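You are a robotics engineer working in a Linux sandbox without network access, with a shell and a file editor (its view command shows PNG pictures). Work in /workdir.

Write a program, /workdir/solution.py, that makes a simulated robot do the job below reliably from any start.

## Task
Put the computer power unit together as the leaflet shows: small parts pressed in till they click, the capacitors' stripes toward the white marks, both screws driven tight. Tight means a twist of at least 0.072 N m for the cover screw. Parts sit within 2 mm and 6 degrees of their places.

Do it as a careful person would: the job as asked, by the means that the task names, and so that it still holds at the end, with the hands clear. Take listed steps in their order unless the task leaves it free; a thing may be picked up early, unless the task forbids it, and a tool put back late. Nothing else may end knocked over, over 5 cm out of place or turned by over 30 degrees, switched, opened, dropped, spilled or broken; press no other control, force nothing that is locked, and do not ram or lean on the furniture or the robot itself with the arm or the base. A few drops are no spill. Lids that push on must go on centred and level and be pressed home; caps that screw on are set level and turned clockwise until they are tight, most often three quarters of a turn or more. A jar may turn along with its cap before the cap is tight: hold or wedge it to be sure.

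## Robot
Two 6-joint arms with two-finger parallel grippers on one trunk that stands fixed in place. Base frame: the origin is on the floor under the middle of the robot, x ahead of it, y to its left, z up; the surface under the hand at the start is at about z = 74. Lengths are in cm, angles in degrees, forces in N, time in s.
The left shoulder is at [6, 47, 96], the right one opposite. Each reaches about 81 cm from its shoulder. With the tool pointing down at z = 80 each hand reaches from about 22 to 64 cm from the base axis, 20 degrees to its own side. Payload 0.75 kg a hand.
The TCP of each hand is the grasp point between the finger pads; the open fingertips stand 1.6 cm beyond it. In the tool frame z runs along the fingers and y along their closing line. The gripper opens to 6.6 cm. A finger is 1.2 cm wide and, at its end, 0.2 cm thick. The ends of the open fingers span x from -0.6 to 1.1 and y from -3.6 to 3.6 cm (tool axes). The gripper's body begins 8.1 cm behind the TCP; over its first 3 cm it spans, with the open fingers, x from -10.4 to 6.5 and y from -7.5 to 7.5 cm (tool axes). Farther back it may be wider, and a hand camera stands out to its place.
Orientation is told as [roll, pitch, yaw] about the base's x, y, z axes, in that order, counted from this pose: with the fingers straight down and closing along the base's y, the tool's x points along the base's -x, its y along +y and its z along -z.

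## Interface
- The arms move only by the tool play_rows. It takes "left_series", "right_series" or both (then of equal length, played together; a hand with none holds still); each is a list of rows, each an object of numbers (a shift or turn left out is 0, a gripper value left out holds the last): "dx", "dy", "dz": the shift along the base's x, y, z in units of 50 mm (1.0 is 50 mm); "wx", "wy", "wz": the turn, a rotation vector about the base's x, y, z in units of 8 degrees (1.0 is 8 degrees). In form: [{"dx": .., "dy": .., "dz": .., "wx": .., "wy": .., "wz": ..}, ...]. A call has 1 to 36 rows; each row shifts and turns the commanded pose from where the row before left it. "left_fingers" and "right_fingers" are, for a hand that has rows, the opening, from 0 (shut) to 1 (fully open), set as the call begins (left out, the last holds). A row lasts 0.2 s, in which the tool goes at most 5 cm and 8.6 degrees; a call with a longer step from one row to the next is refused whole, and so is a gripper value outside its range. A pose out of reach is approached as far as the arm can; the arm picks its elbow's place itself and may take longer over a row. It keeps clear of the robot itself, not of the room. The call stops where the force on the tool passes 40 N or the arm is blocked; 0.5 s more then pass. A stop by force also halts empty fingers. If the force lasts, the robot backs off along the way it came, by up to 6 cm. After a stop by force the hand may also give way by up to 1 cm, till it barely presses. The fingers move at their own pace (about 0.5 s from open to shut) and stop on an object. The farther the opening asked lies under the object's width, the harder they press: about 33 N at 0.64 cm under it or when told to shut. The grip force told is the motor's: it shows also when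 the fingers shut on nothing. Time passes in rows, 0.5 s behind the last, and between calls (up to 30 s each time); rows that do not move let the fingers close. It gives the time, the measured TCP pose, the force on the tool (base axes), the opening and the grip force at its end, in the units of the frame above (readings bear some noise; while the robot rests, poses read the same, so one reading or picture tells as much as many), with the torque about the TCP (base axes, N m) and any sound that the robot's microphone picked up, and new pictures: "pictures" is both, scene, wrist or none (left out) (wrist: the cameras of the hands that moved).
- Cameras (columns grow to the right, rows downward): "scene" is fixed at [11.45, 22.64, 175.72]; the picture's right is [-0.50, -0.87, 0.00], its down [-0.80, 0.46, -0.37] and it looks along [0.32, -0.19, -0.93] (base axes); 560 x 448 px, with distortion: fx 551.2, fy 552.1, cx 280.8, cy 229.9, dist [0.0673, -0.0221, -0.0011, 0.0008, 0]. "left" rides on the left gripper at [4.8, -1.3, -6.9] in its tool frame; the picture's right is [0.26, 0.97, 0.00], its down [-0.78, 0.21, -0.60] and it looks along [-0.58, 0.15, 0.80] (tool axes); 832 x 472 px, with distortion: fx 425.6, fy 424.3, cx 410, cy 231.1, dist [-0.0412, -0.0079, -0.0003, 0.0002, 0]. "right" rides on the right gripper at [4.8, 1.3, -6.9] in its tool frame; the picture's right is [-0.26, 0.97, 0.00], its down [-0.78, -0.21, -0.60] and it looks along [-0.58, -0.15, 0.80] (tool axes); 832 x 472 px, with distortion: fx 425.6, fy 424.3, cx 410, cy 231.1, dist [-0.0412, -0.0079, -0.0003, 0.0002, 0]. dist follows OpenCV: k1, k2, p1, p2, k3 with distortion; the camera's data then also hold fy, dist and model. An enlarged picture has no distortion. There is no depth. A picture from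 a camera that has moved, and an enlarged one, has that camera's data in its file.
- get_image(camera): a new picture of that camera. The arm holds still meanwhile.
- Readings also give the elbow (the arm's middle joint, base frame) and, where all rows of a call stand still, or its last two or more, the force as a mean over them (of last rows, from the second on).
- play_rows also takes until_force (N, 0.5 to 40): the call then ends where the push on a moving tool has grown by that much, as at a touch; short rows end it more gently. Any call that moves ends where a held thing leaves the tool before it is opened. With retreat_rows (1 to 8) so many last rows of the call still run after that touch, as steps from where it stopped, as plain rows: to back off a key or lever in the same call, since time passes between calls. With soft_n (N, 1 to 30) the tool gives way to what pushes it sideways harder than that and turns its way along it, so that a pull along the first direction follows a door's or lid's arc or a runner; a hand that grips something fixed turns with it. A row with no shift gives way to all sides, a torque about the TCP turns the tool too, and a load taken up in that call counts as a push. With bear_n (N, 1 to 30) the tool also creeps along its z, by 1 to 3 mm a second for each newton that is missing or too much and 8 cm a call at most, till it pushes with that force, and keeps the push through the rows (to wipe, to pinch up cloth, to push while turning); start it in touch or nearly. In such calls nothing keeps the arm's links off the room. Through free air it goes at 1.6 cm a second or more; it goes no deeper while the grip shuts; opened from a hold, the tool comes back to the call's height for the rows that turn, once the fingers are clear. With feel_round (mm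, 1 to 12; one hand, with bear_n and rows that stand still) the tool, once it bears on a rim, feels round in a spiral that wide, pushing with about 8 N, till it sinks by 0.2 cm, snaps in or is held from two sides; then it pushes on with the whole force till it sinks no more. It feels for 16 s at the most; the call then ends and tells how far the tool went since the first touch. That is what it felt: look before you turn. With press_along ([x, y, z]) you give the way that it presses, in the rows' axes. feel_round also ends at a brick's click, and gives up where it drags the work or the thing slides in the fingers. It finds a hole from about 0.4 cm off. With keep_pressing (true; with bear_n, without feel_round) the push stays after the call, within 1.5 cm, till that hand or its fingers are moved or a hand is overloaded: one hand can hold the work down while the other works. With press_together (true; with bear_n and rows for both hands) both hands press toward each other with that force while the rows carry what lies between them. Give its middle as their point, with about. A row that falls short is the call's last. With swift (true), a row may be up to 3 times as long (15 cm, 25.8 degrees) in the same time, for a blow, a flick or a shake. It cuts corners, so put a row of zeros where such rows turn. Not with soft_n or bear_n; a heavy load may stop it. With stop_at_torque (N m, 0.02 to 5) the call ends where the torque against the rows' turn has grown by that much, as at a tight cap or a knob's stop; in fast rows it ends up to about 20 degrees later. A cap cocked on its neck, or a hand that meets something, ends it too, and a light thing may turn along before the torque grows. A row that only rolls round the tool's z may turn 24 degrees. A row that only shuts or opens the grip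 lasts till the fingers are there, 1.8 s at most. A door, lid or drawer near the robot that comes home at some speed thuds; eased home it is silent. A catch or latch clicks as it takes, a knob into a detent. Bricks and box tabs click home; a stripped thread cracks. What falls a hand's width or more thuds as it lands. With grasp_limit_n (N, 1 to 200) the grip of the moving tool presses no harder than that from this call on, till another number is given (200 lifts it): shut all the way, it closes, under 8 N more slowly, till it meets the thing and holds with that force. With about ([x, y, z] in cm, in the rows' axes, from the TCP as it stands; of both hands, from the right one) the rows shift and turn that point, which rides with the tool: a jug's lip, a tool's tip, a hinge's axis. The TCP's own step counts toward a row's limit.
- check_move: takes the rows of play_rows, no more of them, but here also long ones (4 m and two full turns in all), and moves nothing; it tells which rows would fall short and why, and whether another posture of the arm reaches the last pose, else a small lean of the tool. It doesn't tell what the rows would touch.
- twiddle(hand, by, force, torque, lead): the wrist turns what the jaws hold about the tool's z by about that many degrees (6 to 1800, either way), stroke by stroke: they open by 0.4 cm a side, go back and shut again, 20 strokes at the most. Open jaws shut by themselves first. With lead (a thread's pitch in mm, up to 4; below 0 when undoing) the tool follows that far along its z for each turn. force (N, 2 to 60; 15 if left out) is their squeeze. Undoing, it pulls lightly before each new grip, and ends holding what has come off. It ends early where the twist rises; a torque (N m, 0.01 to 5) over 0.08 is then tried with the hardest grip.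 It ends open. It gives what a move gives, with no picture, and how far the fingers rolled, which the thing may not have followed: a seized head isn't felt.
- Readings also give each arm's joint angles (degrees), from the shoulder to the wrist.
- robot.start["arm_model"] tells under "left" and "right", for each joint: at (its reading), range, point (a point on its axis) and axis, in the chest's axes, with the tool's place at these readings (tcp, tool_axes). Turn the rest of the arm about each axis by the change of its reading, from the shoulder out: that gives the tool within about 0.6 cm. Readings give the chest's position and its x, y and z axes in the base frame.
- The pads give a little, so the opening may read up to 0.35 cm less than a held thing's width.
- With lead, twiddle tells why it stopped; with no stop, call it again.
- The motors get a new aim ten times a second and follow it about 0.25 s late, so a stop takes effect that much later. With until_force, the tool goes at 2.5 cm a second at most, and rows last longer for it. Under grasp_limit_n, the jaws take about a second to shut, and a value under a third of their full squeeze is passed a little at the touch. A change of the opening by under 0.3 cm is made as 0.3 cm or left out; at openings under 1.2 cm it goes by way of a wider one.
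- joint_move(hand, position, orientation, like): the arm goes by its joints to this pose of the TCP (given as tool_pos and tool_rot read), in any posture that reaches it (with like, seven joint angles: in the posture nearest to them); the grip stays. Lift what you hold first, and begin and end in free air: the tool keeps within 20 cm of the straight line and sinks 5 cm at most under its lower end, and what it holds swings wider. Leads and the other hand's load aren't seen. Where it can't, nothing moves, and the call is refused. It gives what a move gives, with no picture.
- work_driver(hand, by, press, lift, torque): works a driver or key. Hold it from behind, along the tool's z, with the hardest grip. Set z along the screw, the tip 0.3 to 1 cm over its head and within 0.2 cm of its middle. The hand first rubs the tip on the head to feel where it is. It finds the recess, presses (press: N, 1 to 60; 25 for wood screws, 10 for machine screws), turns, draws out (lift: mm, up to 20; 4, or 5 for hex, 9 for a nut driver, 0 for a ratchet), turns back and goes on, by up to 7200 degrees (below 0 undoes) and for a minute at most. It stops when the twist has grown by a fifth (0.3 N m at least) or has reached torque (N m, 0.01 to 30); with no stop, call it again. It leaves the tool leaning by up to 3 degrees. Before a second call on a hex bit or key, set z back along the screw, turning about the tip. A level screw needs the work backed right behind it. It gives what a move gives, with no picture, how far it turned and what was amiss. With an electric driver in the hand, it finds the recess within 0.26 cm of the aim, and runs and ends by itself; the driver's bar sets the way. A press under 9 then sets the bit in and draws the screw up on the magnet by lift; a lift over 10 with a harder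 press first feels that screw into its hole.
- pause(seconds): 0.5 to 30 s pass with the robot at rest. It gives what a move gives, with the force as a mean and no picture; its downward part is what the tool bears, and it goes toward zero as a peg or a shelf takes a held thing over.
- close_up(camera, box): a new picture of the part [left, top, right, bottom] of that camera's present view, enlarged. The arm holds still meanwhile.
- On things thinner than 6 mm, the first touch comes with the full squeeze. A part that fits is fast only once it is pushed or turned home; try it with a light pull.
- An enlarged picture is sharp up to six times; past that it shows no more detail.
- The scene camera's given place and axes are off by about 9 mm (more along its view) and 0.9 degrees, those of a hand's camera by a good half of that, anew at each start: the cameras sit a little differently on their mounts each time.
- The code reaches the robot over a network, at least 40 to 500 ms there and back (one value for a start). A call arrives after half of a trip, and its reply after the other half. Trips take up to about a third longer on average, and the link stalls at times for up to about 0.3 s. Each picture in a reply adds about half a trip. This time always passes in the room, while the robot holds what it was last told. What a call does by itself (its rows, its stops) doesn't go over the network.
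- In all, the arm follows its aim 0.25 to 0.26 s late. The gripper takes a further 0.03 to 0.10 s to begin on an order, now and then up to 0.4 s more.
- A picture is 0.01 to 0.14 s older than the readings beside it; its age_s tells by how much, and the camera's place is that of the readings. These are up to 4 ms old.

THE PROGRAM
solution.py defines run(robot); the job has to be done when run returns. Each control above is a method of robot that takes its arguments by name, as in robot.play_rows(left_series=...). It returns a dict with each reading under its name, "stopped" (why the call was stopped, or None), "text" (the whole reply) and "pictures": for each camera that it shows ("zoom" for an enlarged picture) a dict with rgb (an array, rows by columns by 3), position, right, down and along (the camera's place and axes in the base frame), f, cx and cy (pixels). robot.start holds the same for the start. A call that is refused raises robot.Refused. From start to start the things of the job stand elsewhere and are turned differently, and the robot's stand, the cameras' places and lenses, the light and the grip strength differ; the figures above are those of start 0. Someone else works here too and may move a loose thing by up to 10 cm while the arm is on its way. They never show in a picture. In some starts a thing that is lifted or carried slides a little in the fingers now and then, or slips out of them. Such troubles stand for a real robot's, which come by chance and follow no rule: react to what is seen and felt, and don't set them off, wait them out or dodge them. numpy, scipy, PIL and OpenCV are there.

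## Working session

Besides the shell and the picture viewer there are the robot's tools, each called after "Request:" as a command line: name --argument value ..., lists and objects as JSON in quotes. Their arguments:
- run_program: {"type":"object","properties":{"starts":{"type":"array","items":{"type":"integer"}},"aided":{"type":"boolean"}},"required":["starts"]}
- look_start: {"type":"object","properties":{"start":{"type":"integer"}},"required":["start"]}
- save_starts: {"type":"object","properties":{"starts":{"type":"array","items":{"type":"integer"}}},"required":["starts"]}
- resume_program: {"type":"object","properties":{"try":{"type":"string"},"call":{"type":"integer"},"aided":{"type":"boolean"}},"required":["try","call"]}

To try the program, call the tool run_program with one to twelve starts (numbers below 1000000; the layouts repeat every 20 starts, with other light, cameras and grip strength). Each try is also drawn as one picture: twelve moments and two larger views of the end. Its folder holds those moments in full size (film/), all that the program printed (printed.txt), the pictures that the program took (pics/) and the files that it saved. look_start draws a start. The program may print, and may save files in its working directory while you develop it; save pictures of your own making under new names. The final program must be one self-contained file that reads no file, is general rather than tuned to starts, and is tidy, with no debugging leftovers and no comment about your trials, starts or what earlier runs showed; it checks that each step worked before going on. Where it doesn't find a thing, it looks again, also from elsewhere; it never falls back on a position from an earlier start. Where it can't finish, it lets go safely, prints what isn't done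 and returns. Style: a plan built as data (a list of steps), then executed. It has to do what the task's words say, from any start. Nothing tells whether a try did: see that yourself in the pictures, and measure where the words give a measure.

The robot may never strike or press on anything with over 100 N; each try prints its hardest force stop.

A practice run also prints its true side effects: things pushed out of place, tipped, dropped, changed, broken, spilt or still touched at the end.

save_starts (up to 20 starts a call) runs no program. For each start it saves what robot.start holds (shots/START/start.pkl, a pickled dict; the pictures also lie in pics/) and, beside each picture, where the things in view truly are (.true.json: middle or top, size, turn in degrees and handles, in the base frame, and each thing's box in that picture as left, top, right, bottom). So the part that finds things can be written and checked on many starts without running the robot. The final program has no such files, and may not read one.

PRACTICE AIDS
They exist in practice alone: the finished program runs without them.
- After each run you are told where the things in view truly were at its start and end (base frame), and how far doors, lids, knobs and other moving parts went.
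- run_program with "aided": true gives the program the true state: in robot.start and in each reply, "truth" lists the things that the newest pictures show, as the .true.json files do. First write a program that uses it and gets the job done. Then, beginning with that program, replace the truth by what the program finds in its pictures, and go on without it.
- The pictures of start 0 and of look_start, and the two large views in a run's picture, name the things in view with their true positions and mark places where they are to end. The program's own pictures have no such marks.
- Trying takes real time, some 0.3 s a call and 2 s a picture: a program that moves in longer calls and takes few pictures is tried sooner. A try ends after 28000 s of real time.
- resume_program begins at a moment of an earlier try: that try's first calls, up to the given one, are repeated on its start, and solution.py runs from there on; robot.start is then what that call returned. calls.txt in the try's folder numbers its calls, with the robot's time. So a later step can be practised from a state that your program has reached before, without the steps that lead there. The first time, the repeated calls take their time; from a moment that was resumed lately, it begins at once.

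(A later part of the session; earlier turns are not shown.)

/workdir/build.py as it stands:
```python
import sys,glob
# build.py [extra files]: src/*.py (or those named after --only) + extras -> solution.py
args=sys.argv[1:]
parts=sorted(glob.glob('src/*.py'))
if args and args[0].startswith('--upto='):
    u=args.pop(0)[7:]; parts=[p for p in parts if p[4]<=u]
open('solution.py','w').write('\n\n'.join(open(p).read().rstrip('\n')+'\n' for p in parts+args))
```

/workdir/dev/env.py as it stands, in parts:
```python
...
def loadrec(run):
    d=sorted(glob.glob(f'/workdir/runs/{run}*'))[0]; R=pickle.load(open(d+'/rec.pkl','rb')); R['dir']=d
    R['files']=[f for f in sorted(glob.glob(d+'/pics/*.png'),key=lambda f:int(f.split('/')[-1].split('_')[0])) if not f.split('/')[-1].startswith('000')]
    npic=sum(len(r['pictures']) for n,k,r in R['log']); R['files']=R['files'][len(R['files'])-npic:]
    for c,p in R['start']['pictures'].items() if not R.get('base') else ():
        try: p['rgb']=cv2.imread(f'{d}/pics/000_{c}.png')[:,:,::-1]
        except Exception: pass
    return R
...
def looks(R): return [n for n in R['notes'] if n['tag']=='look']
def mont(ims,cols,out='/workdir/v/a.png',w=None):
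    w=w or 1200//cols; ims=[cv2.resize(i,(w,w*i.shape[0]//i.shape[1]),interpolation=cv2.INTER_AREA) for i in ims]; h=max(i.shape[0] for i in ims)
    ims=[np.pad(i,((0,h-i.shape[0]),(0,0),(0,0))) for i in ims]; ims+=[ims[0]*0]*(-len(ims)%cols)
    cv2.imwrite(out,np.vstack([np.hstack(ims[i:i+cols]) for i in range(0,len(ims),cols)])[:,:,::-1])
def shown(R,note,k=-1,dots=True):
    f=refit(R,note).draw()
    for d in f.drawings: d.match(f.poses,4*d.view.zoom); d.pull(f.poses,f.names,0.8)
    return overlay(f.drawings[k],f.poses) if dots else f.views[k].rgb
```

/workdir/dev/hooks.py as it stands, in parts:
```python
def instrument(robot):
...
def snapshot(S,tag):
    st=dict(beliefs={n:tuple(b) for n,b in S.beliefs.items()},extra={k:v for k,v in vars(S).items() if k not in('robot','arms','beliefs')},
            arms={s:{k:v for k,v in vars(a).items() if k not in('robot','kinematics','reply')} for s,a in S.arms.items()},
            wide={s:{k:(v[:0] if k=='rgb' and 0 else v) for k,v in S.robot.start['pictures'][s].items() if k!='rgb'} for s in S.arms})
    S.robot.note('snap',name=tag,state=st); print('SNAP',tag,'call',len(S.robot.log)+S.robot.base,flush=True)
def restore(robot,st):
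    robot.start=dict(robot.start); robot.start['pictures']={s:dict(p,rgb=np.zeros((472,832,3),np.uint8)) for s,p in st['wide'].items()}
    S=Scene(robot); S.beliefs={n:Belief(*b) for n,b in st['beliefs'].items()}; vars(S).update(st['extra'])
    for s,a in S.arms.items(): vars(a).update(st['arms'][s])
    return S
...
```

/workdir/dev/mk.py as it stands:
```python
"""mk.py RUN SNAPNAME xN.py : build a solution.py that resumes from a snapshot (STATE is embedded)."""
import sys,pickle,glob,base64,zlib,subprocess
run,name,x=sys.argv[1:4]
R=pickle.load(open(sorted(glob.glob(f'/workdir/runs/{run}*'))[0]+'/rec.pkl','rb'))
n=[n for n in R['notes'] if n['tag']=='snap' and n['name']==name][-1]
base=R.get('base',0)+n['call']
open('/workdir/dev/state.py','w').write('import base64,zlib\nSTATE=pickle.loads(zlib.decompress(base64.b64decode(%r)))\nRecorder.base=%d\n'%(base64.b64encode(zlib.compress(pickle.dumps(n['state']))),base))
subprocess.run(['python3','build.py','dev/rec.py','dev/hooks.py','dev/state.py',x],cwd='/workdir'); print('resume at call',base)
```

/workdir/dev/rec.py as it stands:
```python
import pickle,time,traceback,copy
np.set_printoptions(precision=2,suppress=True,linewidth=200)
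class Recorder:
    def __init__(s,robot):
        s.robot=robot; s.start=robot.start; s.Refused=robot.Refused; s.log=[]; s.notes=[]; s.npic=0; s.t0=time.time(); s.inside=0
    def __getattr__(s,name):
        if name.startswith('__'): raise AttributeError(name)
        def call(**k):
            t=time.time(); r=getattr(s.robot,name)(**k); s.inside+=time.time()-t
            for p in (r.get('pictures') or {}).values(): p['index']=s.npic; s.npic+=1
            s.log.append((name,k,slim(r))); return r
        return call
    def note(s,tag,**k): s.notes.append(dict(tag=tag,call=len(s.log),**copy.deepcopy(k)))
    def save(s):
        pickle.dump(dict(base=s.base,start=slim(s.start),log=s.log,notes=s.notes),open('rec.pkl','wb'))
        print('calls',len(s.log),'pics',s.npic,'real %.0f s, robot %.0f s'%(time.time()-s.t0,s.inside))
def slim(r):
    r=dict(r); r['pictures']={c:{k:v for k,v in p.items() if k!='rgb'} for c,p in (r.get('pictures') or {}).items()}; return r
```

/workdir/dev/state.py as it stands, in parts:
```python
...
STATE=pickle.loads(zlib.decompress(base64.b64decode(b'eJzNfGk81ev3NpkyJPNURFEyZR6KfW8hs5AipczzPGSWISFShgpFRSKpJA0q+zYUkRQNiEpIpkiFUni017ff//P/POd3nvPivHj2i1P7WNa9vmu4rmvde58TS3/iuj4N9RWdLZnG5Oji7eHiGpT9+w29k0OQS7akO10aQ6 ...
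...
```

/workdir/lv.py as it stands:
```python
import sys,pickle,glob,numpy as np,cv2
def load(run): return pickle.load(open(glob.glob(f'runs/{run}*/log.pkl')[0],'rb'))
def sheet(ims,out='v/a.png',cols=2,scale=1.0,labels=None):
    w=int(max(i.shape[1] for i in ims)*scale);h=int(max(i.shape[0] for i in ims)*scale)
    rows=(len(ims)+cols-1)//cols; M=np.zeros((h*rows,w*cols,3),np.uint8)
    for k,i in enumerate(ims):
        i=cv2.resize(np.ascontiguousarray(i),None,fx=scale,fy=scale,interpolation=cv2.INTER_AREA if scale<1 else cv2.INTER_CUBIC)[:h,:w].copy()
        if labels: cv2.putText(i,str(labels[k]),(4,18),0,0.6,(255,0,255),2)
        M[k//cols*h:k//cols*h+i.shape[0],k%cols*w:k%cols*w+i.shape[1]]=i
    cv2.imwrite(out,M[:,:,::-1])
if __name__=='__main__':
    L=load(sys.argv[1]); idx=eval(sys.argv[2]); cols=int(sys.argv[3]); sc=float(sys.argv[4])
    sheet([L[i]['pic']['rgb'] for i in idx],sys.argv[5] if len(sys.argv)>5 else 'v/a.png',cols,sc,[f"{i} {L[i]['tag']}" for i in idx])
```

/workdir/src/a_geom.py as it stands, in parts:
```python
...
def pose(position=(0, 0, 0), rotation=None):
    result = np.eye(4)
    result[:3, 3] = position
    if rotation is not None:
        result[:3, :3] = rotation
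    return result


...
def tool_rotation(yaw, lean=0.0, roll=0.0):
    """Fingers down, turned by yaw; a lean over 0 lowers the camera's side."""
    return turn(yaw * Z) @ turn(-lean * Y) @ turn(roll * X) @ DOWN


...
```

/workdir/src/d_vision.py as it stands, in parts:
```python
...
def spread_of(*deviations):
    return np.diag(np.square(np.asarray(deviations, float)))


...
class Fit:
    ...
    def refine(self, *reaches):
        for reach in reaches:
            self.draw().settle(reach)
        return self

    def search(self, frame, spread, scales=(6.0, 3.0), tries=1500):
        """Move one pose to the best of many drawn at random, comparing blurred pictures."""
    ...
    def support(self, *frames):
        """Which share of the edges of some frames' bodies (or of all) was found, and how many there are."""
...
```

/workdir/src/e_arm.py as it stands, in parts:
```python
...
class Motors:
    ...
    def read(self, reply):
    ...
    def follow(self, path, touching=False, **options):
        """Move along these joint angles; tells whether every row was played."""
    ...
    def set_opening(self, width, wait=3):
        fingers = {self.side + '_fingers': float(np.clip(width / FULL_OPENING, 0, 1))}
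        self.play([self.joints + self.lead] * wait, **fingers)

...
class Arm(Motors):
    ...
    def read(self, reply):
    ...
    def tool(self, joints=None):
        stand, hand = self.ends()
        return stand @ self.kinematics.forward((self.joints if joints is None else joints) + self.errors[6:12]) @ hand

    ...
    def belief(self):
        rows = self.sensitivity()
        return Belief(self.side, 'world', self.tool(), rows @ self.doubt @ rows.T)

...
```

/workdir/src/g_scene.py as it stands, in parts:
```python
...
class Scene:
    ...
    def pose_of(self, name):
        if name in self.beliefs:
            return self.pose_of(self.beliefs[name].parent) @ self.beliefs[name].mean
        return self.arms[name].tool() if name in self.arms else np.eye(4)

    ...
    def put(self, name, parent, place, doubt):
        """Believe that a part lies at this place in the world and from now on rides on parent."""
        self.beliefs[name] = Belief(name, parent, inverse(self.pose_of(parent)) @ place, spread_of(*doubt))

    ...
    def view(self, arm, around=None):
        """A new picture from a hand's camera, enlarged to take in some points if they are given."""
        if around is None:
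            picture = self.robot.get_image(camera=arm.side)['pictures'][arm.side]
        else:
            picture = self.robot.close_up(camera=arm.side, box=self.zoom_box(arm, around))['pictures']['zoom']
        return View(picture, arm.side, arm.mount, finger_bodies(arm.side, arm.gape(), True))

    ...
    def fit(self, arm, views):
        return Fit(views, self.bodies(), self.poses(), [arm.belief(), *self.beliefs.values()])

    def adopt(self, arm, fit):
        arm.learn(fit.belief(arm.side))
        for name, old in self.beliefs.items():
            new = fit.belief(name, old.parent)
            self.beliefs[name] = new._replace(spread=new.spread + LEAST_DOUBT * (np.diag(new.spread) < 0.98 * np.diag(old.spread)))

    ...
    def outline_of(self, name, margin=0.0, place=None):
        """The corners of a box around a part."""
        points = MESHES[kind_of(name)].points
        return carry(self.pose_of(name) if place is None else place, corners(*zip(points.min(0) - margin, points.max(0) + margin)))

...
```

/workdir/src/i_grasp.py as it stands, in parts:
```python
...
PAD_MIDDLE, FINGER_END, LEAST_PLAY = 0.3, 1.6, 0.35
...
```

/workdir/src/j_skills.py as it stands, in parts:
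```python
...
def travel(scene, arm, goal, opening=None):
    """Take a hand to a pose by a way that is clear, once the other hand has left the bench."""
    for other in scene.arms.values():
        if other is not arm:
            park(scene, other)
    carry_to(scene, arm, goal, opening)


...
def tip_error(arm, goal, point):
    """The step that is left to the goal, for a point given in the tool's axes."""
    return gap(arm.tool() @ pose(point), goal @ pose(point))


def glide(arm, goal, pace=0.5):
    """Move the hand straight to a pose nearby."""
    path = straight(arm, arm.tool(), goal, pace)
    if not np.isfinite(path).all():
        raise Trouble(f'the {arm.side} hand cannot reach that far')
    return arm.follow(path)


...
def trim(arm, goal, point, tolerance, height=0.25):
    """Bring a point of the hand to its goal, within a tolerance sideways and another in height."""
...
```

Request:
resume_program --try "023_start0" --call 527

```text
start 0: the program ran to its end; ended at 1202 s after 59 calls; force stops 0; side effects: none; picture: runs/025_start0/film.png
truly, at the start (base frame, cm): supply board middle [48.5, 22.6, 78.6], turned -90.0 degrees; case fan middle [35.4, 37.4, 79.2], turned 164.0 degrees; supply cover middle [47.4, -17.9, 79.8], turned 69.0 degrees; ceramic fuse middle [31.0, 22.5, 76.3], turned -90.0 degrees; copper choke middle [43.6, 37.6, 75.8], turned -58.0 degrees; control card middle [31.0, 32.0, 77.8], turned -90.0 degrees; capacitor middle [32.5, -3.2, 76.3], turned 76.0 degrees; capacitor middle [52.4, 41.1, 76.3], turned -55.0 degrees; cover screw middle [37.7, -4.1, 75.5], turned -167.0 degrees; cover screw middle [35.2, -19.8, 75.5], turned 155.0 degrees; cross screwdriver middle [33.8, -25.9, 85.4],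 turned -115.0 degrees; steel supply case middle [43.5, 5.4, 79.3], turned -90.0 degrees; brown work board middle [42.5, 5.5, 78.3], turned -90.0 degrees; power unit leaflet middle [72.1, 3.7, 87.3], turned -86.0 degrees
truly, at the end (base frame, cm): supply board middle [43.4, 6.1, 78.3], turned -90.0 degrees; supply cover middle [43.4, 5.5, 80.5], turned 90.0 degrees; copper choke middle [42.8, 9.1, 78.1], turned 89.0 degrees; capacitor middle [47.7, 8.7, 78.3], turned -92.0 degrees; cover screw middle [38.7, 11.9, 83.7], turned -104.0 degrees; steel supply case middle [43.5, 5.4, 79.3], turned -90.0 degrees; brown work board middle [42.5, 5.5, 78.3], turned -90.0 degrees; power unit leaflet middle [72.1, 3.7, 87.3], turned -86.0 degrees; cross screwdriver middle [33.8, -25.9, 85.4], turned -115.0 degrees
screw 1 right 8.0 False lean 33 33 [ -1.94 -19.96   0.23] [0.  0.  1.3] 8.3s
  resting screw 1 [  0.74 115.5 ] bg [  0.81 145.35]
    trim 1 [ 0.09  0.06  0.19 -0.17  0.23 -0.03]
  resting screw 1 [ 0.87 65.1 ] bg [0. 0.]
    trim 2 [-0.   -0.01  0.12 -1.19  0.89  0.2 ]
    trim 1 [-0.01 -0.   -0.12 -1.24  0.68 -0.11]
  grip 0.78 33.0
  held screw 1 [  0.87 110.95] [ 0.02  0.01 -0.03 -0.   -0.74 -0.01] bg [0. 0.]
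  held screw 1 [  0.84 162.4 ] [ 0.02  0.   -0.02  0.04  0.47 -0.02] bg [0. 0.]
    trim 0 [ 0.08 -0.02  0.    0.04  0.03 -0.17]
  down [ 0.04  0.11 -0.14  0.16  0.29  0.27] [-5.3 -5.5  8.1]
  resting screw 1 [  0.74 110.6 ] bg [ 0.84 13.  ]
screw 1 right 3.6 True lean 44 38 [-3.83  6.4   8.34] [0.  0.  1.4] 8.0s
  resting screw 1 [ 0.74 67.2 ] bg [  0.69 113.7 ]
    trim 0 [ 0.03  0.13 -0.27  0.01 -0.06 -0.12]
  resting screw 1 [ 0.79 39.55] bg [ 0.61 24.45]
    trim 2 [-0.02 -0.06  0.11 -1.05 -0.27 -0.11]
    trim 2 [ 0.01 -0.01  0.04 -0.7  -0.05  0.29]
  grip 0.78 32.9
  held screw 1 [ 0.86 70.7 ] [-0.01  0.    0.02 -0.02 -2.5   0.04] bg [0. 0.]
  held screw 1 [ 0.85 56.  ] [ 0.04  0.01 -0.07 -0.04  0.37  0.05] bg [  0.8 631.9]
    trim 0 [ 0.06 -0.01  0.12  0.21 -0.12 -0.1 ]
  held screw 1 [ 0.87 32.2 ] [ 0.01  0.01 -0.03  0.01 -0.3   0.02] bg [  0.86 309.8 ]
    trim 9 [-0.03 -0.02  0.09  0.02  0.41  0.2 ]
  held screw 1 [ 0.86 32.2 ] [ 0.    0.   -0.02  0.   -0.65  0.02] bg [  0.86 315.05]
SNAP over call 577
    trim 0 [-0.04  0.   -0.02 -0.5   0.78  0.25]
0 [ 0.03 -0.03 -0.04 -0.64  0.75  0.17] [0.9 1.9 1.8] ['stops so far: 1, the hardest at 40 N']
-0.2 [-0.03  0.03  0.15 -0.32  1.32 -0.1 ] [-4.4 -7.5  3.3] ['stops so far: 1, the hardest at 40 N']
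-0.4 [ 0.01 -0.04  0.34 -0.76  0.59  0.83] [-5.3 -7.2  2.8] ['stops so far: 1, the hardest at 40 N']
-0.6 [-0.08 -0.05  0.49 -0.29  1.38 -0.35] [-3.4 -7.1  4. ] ['stops so far: 1, the hardest at 40 N']
  held screw 1 [ 0.88 18.9 ] [ 0.01  0.01 -0.   -0.01 -1.12  0.02] bg [  0.87 280.1 ]
rel [ 0.03 -0.   -0.48  1.25 -1.94  0.48]
SNAP in call 582
rel [ 0.06  0.04 -0.46  1.01 -0.69  0.5 ]
SNAP free call 586
calls 59 pics 19 real 138 s, robot 116 s
```

```bash
cd /workdir && export OMP_NUM_THREADS=1 OPENBLAS_NUM_THREADS=1 && rm -f v/a.png && python3 -c "
exec(open('dev/env.py').read())
R=loadrec('025'); L=looks(R); print(len(L))
mont([shown(R,L[i],dots=d) for i,d in ((1,0),(2,0),(6,0),(7,0),(10,0),(10,1),(11,0),(12,0))],2,w=640)
"
```

```text
13
```

View /workdir/v/a.png

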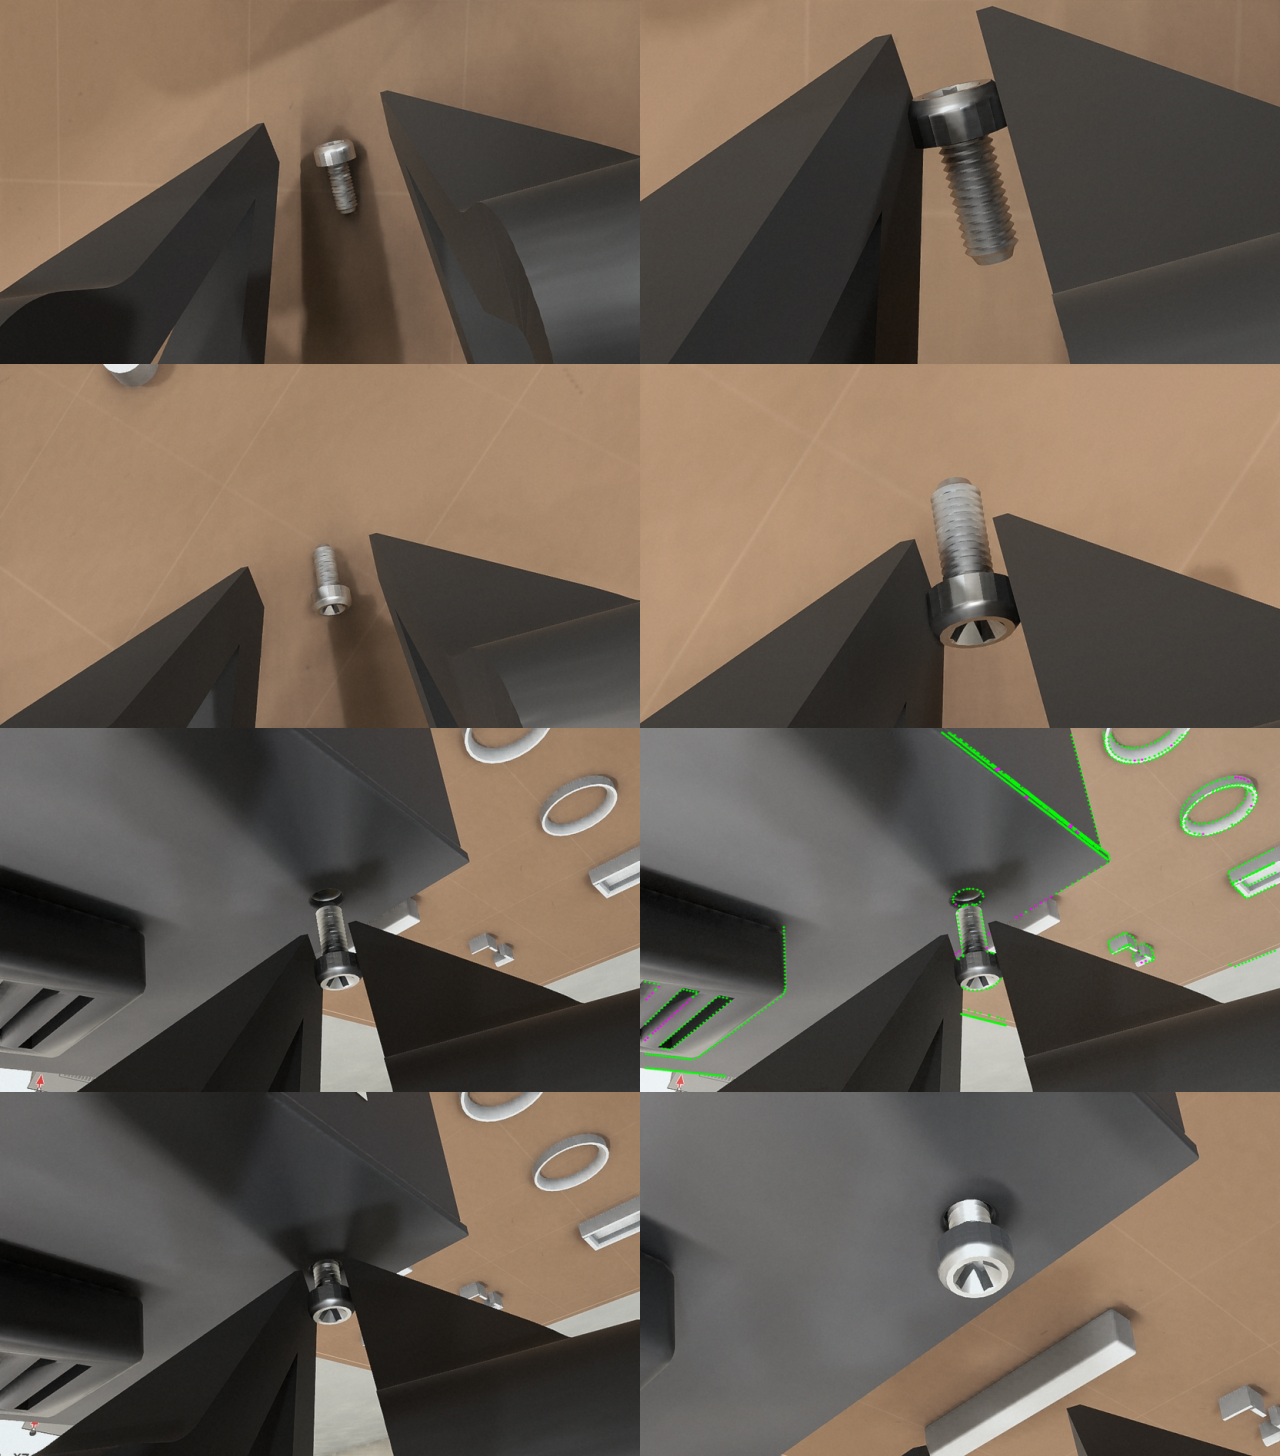

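```bash
cd /workdir && export OMP_NUM_THREADS=1 OPENBLAS_NUM_THREADS=1 && rm -f v/a.png && python3 -c "
exec(open('dev/env.py').read())
R=loadrec('025'); L=looks(R); print(len(L))
for n in L[8:]: print(n['poses']['cover'][:3,3],n['poses']['screw 1'][:3,3],n['poses']['right'][:3,3],n['support']['screw 1'],n['support']['cover'])
a=shown(R,L[12]); b=shown(R,L[11]); print(a.shape)
mont([a,shown(R,L[12],0),b,shown(R,L[8],0)],2,w=700)
"; python3 -c "
import json
for t in json.load(open('/workdir/shots/0/pics/000_scene.true.json'))['things']:
    if 'screw' in t['name'] or 'cover' in t['name'] or 'case' in t['name']: print(t)"
```

```text
13
[ 1.   -0.09  0.75] [-3.78  6.14 10.48] [-4.07  5.58 12.92] (np.float64(0.8488938463990517), np.float64(56.0)) (np.float64(0.7572078782167176), np.float64(768.0))
[ 1.   -0.08  0.75] [-3.92  6.3   8.78] [-4.25  5.73 11.18] (np.float64(0.8732631158334472), np.float64(32.199999999999996)) (np.float64(0.7602002592132213), np.float64(378.85))
[ 1.   -0.07  0.73] [-3.79  6.35  8.75] [-4.14  5.79 11.14] (np.float64(0.8642572040376564), np.float64(32.199999999999996)) (np.float64(0.7550596044637977), np.float64(370.0))
[ 1.01 -0.06  0.72] [-3.78  6.37  7.99] [-4.14  5.83 10.38] (np.float64(0.8752745602142463), np.float64(18.899999999999995)) (np.float64(0.7532965226073842), np.float64(322.45000000000005))
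[ 1.   -0.09  0.72] [-3.77  6.4   7.98] [-4.11  5.93 13.23] (np.float64(0.5268620442208526), np.float64(58.45)) (np.float64(0.7909373966047024), np.float64(601.4499999999999))
(474, 832, 3)
{'name': 'case fan', 'centre': [35.4, 37.4, 79.2], 'size': [2.5, 8.0, 8.0], 'yaw': 164.0, 'tilt': 0, 'foot_top_z': [75.2, 83.2], 'box': [108, 353, 155, 386]}
{'name': 'supply cover', 'centre': [47.4, -17.9, 79.8], 'size': [15.7, 14.4, 9.2], 'yaw': 69.0, 'tilt': 0, 'foot_top_z': [75.2, 84.4], 'box': [326, 131, 413, 223]}
{'name': 'cover screw', 'centre': [37.7, -4.1, 75.5], 'size': [0.9, 0.9, 1.6], 'yaw': -167.0, 'tilt': 78, 'foot_top_z': [74.8, 76.3], 'box': [333, 250, 338, 259]}
{'name': 'cover screw', 'centre': [35.2, -19.8, 75.5], 'size': [0.9, 0.9, 1.6], 'yaw': 155.0, 'tilt': 78, 'foot_top_z': [74.8, 76.3], 'box': [406, 225, 414, 232]}
{'name': 'cross screwdriver', 'centre': [33.8, -25.9, 85.4], 'size': [20.4, 3.4, 3.1], 'yaw': -115.0, 'tilt': 87, 'foot_top_z': [75.1, 95.7], 'handles': [[33.9, -25.6, 91.1]], 'box': [445, 172, 471, 211]}
{'name': 'steel supply case', 'centre': [43.5, 5.4, 79.3], 'size': [15.2, 14.4, 8.3], 'yaw': -90.0, 'tilt': 0, 'foot_top_z': [75.2, 83.5], 'box': [255, 192, 332, 303]}
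```

View /workdir/v/a.png

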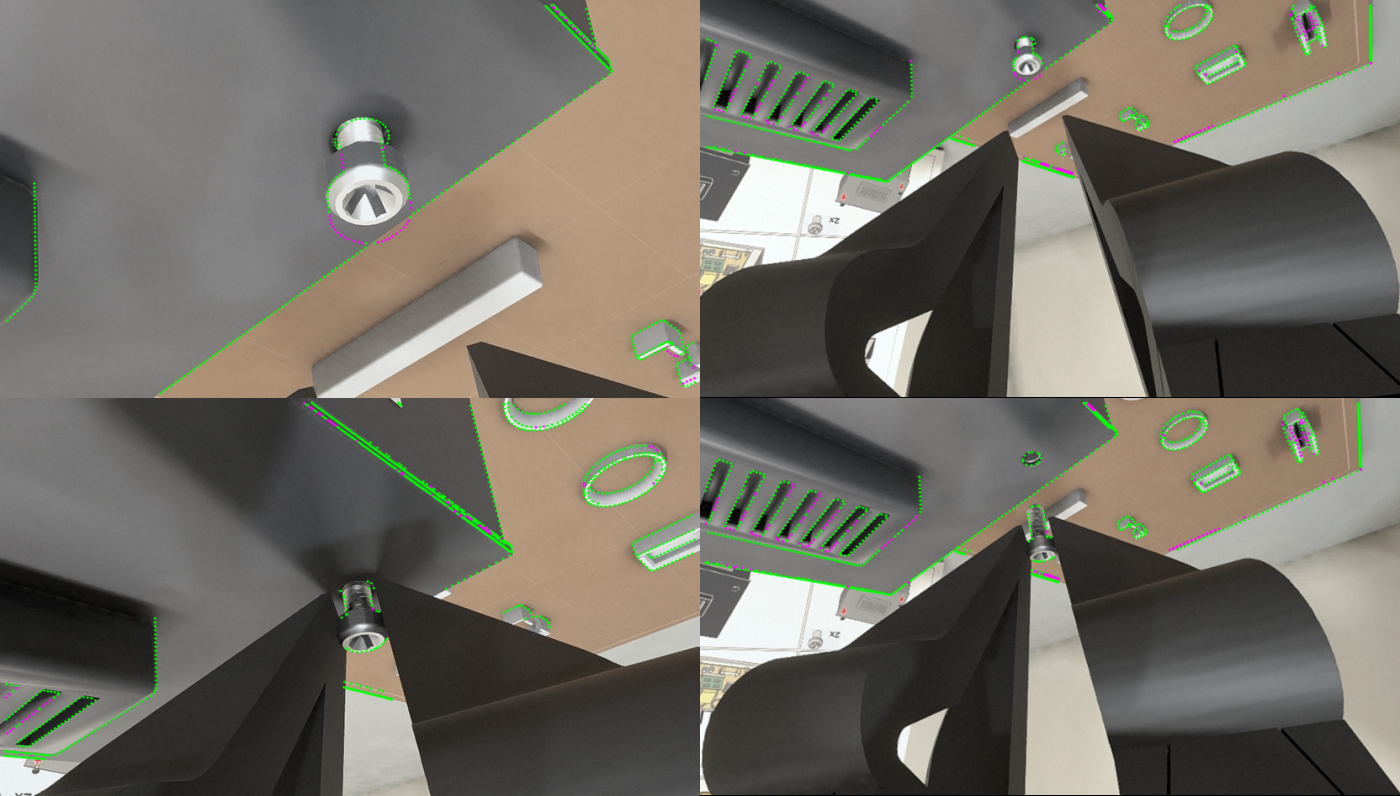

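```bash
cd /workdir && export OMP_NUM_THREADS=1 OPENBLAS_NUM_THREADS=1 && cat > dev/x15.py <<'EOF'
def extra(a): return [l for l in a.reply['text'].split('\n') if not l.startswith(('left','right','time','chest','stops so'))]
def run(robot):
    robot=Recorder(robot); instrument(robot)
    try:
        S=restore(robot,STATE); name='screw 1'; a=S.arms['left']
        S.put(name,'cover',pose((S.pose_of('cover')@S.x['seat'])[:3,3]-0.72*Z),(.03,.03,.1,1,1,1))
        def height(): return S.beliefs[name].mean[2,3]+1.18-7.76
        def see(wide=False):
            S.put(name,'cover',S.pose_of(name),(.03,.03,.15,1,1,1))
            views=[S.view(a)]*wide+[S.view(a,S.outline_of(name,1.5))]
            f=S.fit(a,views)
            if wide: f.search(a.side,a.belief().spread,(8,4))
            f.refine(8,5).search(name,spread_of(.02,.02,.2,.5,.5,.1),(6,3),400).refine(5,3); S.adopt(a,f)
            print('  gap %.2f'%height(),np.array(f.support(name)),S.beliefs[name].mean[:3,3])
        Rr=tool_rotation(-47+0)
        goal=lambda dz: pose(S.pose_of(name)[:3,3]+(1.2+dz+FINGER_END)*Z,Rr)
        tip=FINGER_END*Z
        travel(S,a,goal(2.5),2.0); print(a.joints); see(True)
        glide(a,goal(0.9)); trim(a,goal(0.7),tip,0.1); see(); trim(a,goal(0.6),tip,0.05); trim(a,goal(0),tip,0.05,0.08)
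        snapshot(S,'around')
        for by in (360,720):
            t=a.reply['time']
            a.read(robot.twiddle(hand='left',by=by,force=15,lead=1.0,torque=0.08)); a.lead=np.zeros(6)
            print(by,extra(a),'%.0f s'%(a.reply['time']-t),tip_error(a,goal(0),tip),a.opening,a.joints)
            a.set_opening(2.0); glide(a,goal(0.9)); see(); trim(a,goal(0.6),tip,0.05); trim(a,goal(0),tip,0.05,0.08)
        snapshot(S,'turned')
    except Exception: traceback.print_exc(); snapshot(S,'error')
    robot.save()
EOF
python3 dev/mk.py 025 free dev/x15.py
```

```text
resume at call 586
```

Request:
resume_program --try "025_start0" --call 586

```text
start 0: the program ran to its end; ended at 1438 s after 48 calls; force stops 0; side effects: none; picture: runs/026_start0/film.png
truly, at the start (base frame, cm): supply board middle [48.5, 22.6, 78.6], turned -90.0 degrees; case fan middle [35.4, 37.4, 79.2], turned 164.0 degrees; supply cover middle [47.4, -17.9, 79.8], turned 69.0 degrees; ceramic fuse middle [31.0, 22.5, 76.3], turned -90.0 degrees; copper choke middle [43.6, 37.6, 75.8], turned -58.0 degrees; control card middle [31.0, 32.0, 77.8], turned -90.0 degrees; capacitor middle [32.5, -3.2, 76.3], turned 76.0 degrees; capacitor middle [52.4, 41.1, 76.3], turned -55.0 degrees; cover screw middle [37.7, -4.1, 75.5], turned -167.0 degrees; cover screw middle [35.2, -19.8, 75.5], turned 155.0 degrees; cross screwdriver middle [33.8, -25.9, 85.4], turned -115.0 degrees; steel supply case middle [43.5, 5.4, 79.3], turned -90.0 degrees; brown work board middle [42.5, 5.5, 78.3], turned -90.0 degrees; power unit leaflet middle [72.1, 3.7, 87.3], turned -86.0 degrees
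truly, at the end (base frame, cm): supply cover middle [43.5, 5.5, 80.5], turned 90.0 degrees; cover screw middle [37.7, -4.1, 75.5], turned -167.0 degrees; cover screw middle [38.7, 11.9, 83.7], turned 87.0 degrees; steel supply case middle [43.5, 5.3, 79.3], turned -90.0 degrees; brown work board middle [42.5, 5.5, 78.3], turned -90.0 degrees; power unit leaflet middle [72.1, 3.7, 87.3], turned -86.0 degrees; cross screwdriver middle [33.8, -25.9, 85.4], turned -115.0 degrees
[47.44 31.01 81.18 -0.62 68.73  1.36]
  gap 0.48 [ 0.84 39.9 ] [ 4.8  -6.46  7.06]
    trim 2 [-0.03  0.02  0.1  -0.63 -0.39 -0.6 ]
  gap 0.46 [ 0.87 27.3 ] [ 4.8  -6.47  7.04]
    trim 0 [-0.01 -0.    0.01 -0.62 -0.4  -0.67]
    trim 5 [ 0.04  0.    0.   -0.63 -0.4  -0.38]
SNAP around call 600
360 ['fingers rolled: 152.0', 'strokes: 5'] 98 s [ -0.17   0.13   0.31  -0.51  -1.88 177.93] 6.6 [  48.13   32.67   82.17   -2.18   65.51 -175.26]
  gap 0.38 [ 0.82 25.2 ] [ 4.82 -6.44  6.96]
    trim 9 [ 0.08  0.03 -0.06 -0.69  0.57  0.24]
    trim 5 [-0.04 -0.03 -0.05 -0.99  0.69 -0.37]
720 ['fingers rolled: 19.0', 'strokes: 2', 'stopped: the twist at the wrist rose to the torque asked for'] 13 s [-0.01  0.06 -0.   -0.78  0.32 44.54] 1.5 [ 48.1   32.09  82.7   -1.8   65.07 -42.05]
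  gap 0.35 [ 0.81 28.  ] [ 4.83 -6.43  6.93]
    trim 2 [ 0.03  0.02 -0.13 -0.83  0.44  0.03]
    trim 1 [ 0.02  0.02 -0.07 -1.05  0.23 -0.08]
SNAP turned call 634
calls 48 pics 8 real 214 s, robot 210 s
```

```bash
cd /workdir && export OMP_NUM_THREADS=1 OPENBLAS_NUM_THREADS=1 && cat > dev/x15.py <<'EOF'
def extra(a): return [l for l in a.reply['text'].split('\n') if not l.startswith(('left','right','time','chest','stops so'))]
def run(robot):
    robot=Recorder(robot); instrument(robot)
    try:
        S=restore(robot,STATE); name='screw 1'; a=S.arms['left']
        def height(): return S.beliefs[name].mean[2,3]+1.18-7.76
        def see(wide=False):
            S.put(name,'cover',S.pose_of(name),(.03,.03,.15,1,1,1))
            views=[S.view(a)]*wide+[S.view(a,S.outline_of(name,1.5))]
            f=S.fit(a,views)
            f.refine(8,5).search(name,spread_of(.02,.02,.2,.5,.5,.1),(6,3),400).refine(5,3); S.adopt(a,f)
            print('  gap %.2f'%height(),np.array(f.support(name)),S.beliefs[name].mean[:3,3])
        goal=lambda dz: pose(S.pose_of(name)[:3,3]+(1.2+dz+FINGER_END)*Z,a.tool()[:3,:3])
        tip=FINGER_END*Z
        def roll(by):
            n=int(abs(by)/7.4)+1
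            return a.follow([a.joints+np.r_[0,0,0,0,0,a.kinematics.sense*by*(k+1)/n] for k in range(n)],touching=True)
        roll(-90)
        for k in range(14):
            a.set_opening(0,4); out='%d open %.2f'%(k,a.opening); t=a.reply['time']
            for j in range(3):
                roll(60); out+=' | M %.2f lead %.2f'%(a.reply['left_moment'][2],a.lead[5])+str(extra(a) or '')
            print(out,tip_error(a,goal(0),tip)[:3],a.force,'%.2f'%a.opening)
            a.set_opening(1.7,3); roll(-180); see()
            if abs(tip_error(a,goal(0),tip)[2])>0.08: trim(a,goal(0),tip,0.1,0.08)
        snapshot(S,'turned')
    except Exception: traceback.print_exc(); snapshot(S,'error')
    robot.save()
EOF
python3 dev/mk.py 026 around dev/x15.py
```

```text
resume at call 600
```

Request:
resume_program --try "026_start0" --call 600

```text
start 0: the program ran to its end; ended at 1518 s after 118 calls; force stops 0; side effects: none; picture: runs/027_start0/film.png
truly, at the start (base frame, cm): supply board middle [48.5, 22.6, 78.6], turned -90.0 degrees; case fan middle [35.4, 37.4, 79.2], turned 164.0 degrees; supply cover middle [47.4, -17.9, 79.8], turned 69.0 degrees; ceramic fuse middle [31.0, 22.5, 76.3], turned -90.0 degrees; copper choke middle [43.6, 37.6, 75.8], turned -58.0 degrees; control card middle [31.0, 32.0, 77.8], turned -90.0 degrees; capacitor middle [32.5, -3.2, 76.3], turned 76.0 degrees; capacitor middle [52.4, 41.1, 76.3], turned -55.0 degrees; cover screw middle [37.7, -4.1, 75.5], turned -167.0 degrees; cover screw middle [35.2, -19.8, 75.5], turned 155.0 degrees; cross screwdriver middle [33.8, -25.9, 85.4], turned -115.0 degrees; steel supply case middle [43.5, 5.4, 79.3], turned -90.0 degrees; brown work board middle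 [42.5, 5.5, 78.3], turned -90.0 degrees; power unit leaflet middle [72.1, 3.7, 87.3], turned -86.0 degrees
truly, at the end (base frame, cm): supply cover middle [43.4, 5.5, 80.5], turned 90.0 degrees; cover screw middle [37.7, -4.1, 75.5], turned -167.0 degrees; cover screw middle [38.6, 12.0, 83.3], turned 7.0 degrees; steel supply case middle [43.4, 5.4, 79.3], turned -90.0 degrees; brown work board middle [42.5, 5.5, 78.3], turned -90.0 degrees; power unit leaflet middle [72.1, 3.7, 87.3], turned -86.0 degrees; cross screwdriver middle [33.8, -25.9, 85.4], turned -115.0 degrees
| M 0.21 lead -0.19 | M 0.16 lead -1.10 [-0.08 -0.05 -0.03] [-6.3  7.9 -3.9] 0.75
  gap 0.25 [ 0.85 25.9 ] [ 4.8  -6.42  6.83]
6 open 0.75 | M 0.20 lead -0.33 | M 0.14 lead 0.06 | M 0.14 lead -0.82 [-0.06 -0.05 -0.05] [-4.7  5.8 -3.9] 0.75
  gap 0.22 [ 0.86 27.3 ] [ 4.81 -6.42  6.8 ]
7 open 0.75 | M 0.13 lead -0.21 | M 0.18 lead -0.20 | M -0.12 lead 0.00['stopped in row 4 (left hand): the held thing left the tool; the commanded pose is now the measured one'] [ 0.02 -0.28 -0.33] [ 4.2 -4.2  0.3] 0.00
  gap 0.17 [ 0.89 35.7 ] [ 4.78 -6.41  6.75]
    trim 5 [ 0.02 -0.06  0.04 -0.18 -0.48  0.26]
8 open 0.78 | M 0.11 lead 1.13 | M 0.12 lead 0.78 | M 0.11 lead -0.53 [-0.09  0.08 -0.03] [-5.9  7.1 -0.3] 0.75
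  gap 0.19 [ 0.85 33.6 ] [ 4.81 -6.4   6.77]
9 open 0.75 | M 0.10 lead 0.54 | M 0.20 lead 0.57 | M -0.15 lead 0.00['stopped in row 5 (left hand): the held thing left the tool; the commanded pose is now the measured one'] [ 0.06 -0.55 -0.15] [ 5.  -3.7 -0.6] 0.00
  gap 0.26 [ 0.9 11.2] [ 4.81 -6.41  6.84]
    trim 7 [ 0.06  0.   -0.04 -0.43  0.78 -0.24]
10 open 0.71 | M 0.10 lead 0.00['stopped in row 9 (left hand): the held thing left the tool; the commanded pose is now the measured one'] | M 0.11 lead 0.04 | M 0.16 lead -0.08 [ 0.17 -0.06 -0.45] [-7.9  7.6 -0.1] 0.00
  gap 0.13 [ 0.24 25.55] [ 4.81 -6.4   6.71]
    trim 1 [-0.02 -0.07 -0.06  0.33 -0.4  -0.5 ]
11 open 0.75 | M 0.05 lead -0.23 | M 0.00 lead 0.00['stopped in row 10 (left hand): the held thing left the tool; the commanded pose is now the measured one'] | M 0.12 lead -0.17 [-0.45 -0.13 -0.29] [-0.8  0.1  0.7] 0.00
Traceback (most recent call last):
  File "solution.py", line 2016, in run
    a.set_opening(1.7,3); roll(-180); see()
                                      ~~~^^
  File "solution.py", line 2003, in see
    f.refine(8,5).search(name,spread_of(.02,.02,.2,.5,.5,.1),(6,3),400).refine(5,3); S.adopt(a,f)
    ~~~~~~~~~~~~~~~~~~~~^^^^^^^^^^^^^^^^^^^^^^^^^^^^^^^^^^^^^^^^^^^^^^^
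  File "solution.py", line 726, in search
    probes = [self.probe(drawing, frame, scale) for drawing in self.draw().drawings]
              ~~~~~~~~~~^^^^^^^^^^^^^^^^^^^^^^^
  File "solution.py", line 755, in probe
    expected = slopes(tones(drawing.image()))[tuple((at[moving, ::-1] / 2).astype(int).T)]
               ~~~~~~~~~~~~~~~~~~~~~~~~~~~~~~^^^^^^^^^^^^^^^^^^^^^^^^^^^^^^^^^^^^^^^^^^^^^
IndexError: index -38873 is out of bounds for axis 0 with size 237
SNAP error call 718
calls 118 pics 24 real 375 s, robot 367 s
```

```bash
cd /workdir && export OMP_NUM_THREADS=1 OPENBLAS_NUM_THREADS=1 && head -14 runs/027*/printed.txt | cut -c1-200; rm -f v/a.png && python3 -c "
exec(open('dev/env.py').read())
R=loadrec('027'); L=looks(R); print(len(L))
mont([shown(R,L[i],dots=d)[60:330,220:620] for i,d in ((0,0),(2,0),(4,0),(5,0),(6,0),(7,0),(8,0),(9,0),(10,0))],3,w=420)
print([r['text'] for n,k,r in R['log']][3][:900])
"
```

```text
0 open 0.75 | M 0.07 lead 0.03 | M 0.06 lead 0.40 | M 0.12 lead 0.24 [-0.01 -0.08 -0.16] [-6.9  7.1 -1.6] 0.75
  gap 0.38 [ 0.83 25.2 ] [ 4.8  -6.46  6.96]
    trim 6 [ 0.03  0.04 -0.05  0.07 -0.04 -0.04]
1 open 0.75 | M 0.09 lead 0.66 | M 0.17 lead 0.47 | M 0.19 lead 0.13 [-0.11 -0.1  -0.14] [-1.3  2.7 -1.5] 0.75
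  gap 0.36 [ 0.83 24.5 ] [ 4.79 -6.45  6.94]
2 open 0.75 | M 0.13 lead 0.10 | M 0.15 lead 0.22 | M 0.13 lead 0.08 [-0.06 -0.04 -0.17] [-5.1  3.5 -3. ] 0.75
  gap 0.34 [ 0.83 23.8 ] [ 4.79 -6.44  6.92]
    trim 2 [-0.03 -0.    0.06 -0.34  0.11  0.38]
3 open 0.75 | M 0.08 lead 0.53 | M 0.13 lead 0.31 | M 0.17 lead -0.28 [-0.09 -0.06 -0.04] [-6.8  8.  -3.1] 0.75
  gap 0.31 [ 0.82 23.1 ] [ 4.79 -6.43  6.89]
4 open 0.75 | M 0.08 lead 0.48 | M 0.20 lead 0.27 | M 0.14 lead -0.52 [-0.03 -0.03 -0.06] [-4.7  6.6 -3.5] 0.75
  gap 0.29 [ 0.83 25.9 ] [ 4.8  -6.43  6.87]
5 open 0.75 | M 0.08 lead -0.06 | M 0.21 lead -0.19 | M 0.16 lead -1.10 [-0.08 -0.05 -0.03] [-6.3  7.9 -3.9] 0.75
  gap 0.25 [ 0.85 25.9 ] [ 4.8  -6.42  6.83]
11
time: 1244.7
left_tool_pos: [38.63, 11.64, 85.94]
left_tool_rot: [0.4, 1.2, -77.1]
left_force: [4.2, -4.0, -0.6]
left_moment: [0.19, 0.02, 0.06]
left_gripper_width: 0.75
left_finger_force: 33.1
left_joint angles: [47.7, 32.2, 0.0, 82.0, -1.1, 66.7, -29.1]
left_elbow: [20.18, 31.42, 118.21]
right_tool_pos: [27.68, -47.45, 111.88]
right_tool_rot: [2.2, -1.0, 1.2]
right_force: [2.6, 0.4, 1.5]
right_moment: [0.03, 0.05, 0.09]
right_gripper_width: 1.56
right_finger_force: 0.1
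right_joint angles: [-3.3, -26.3, 0.0, 104.1, 2.3, 101.4, -4.0]
right_elbow: [-1.9, -46.48, 125.51]
left joints allow a turn about the tool's z of: [140.0, -200.0]
chest position: [-0.01, 0.02, 96.01]
chest axes: [[1.0, 0.0, 0.0], [0.0, 1.0, 0.0], [0.0, 0.0, 1.0]]
stops so far: 1, the hardest at 40 N
```

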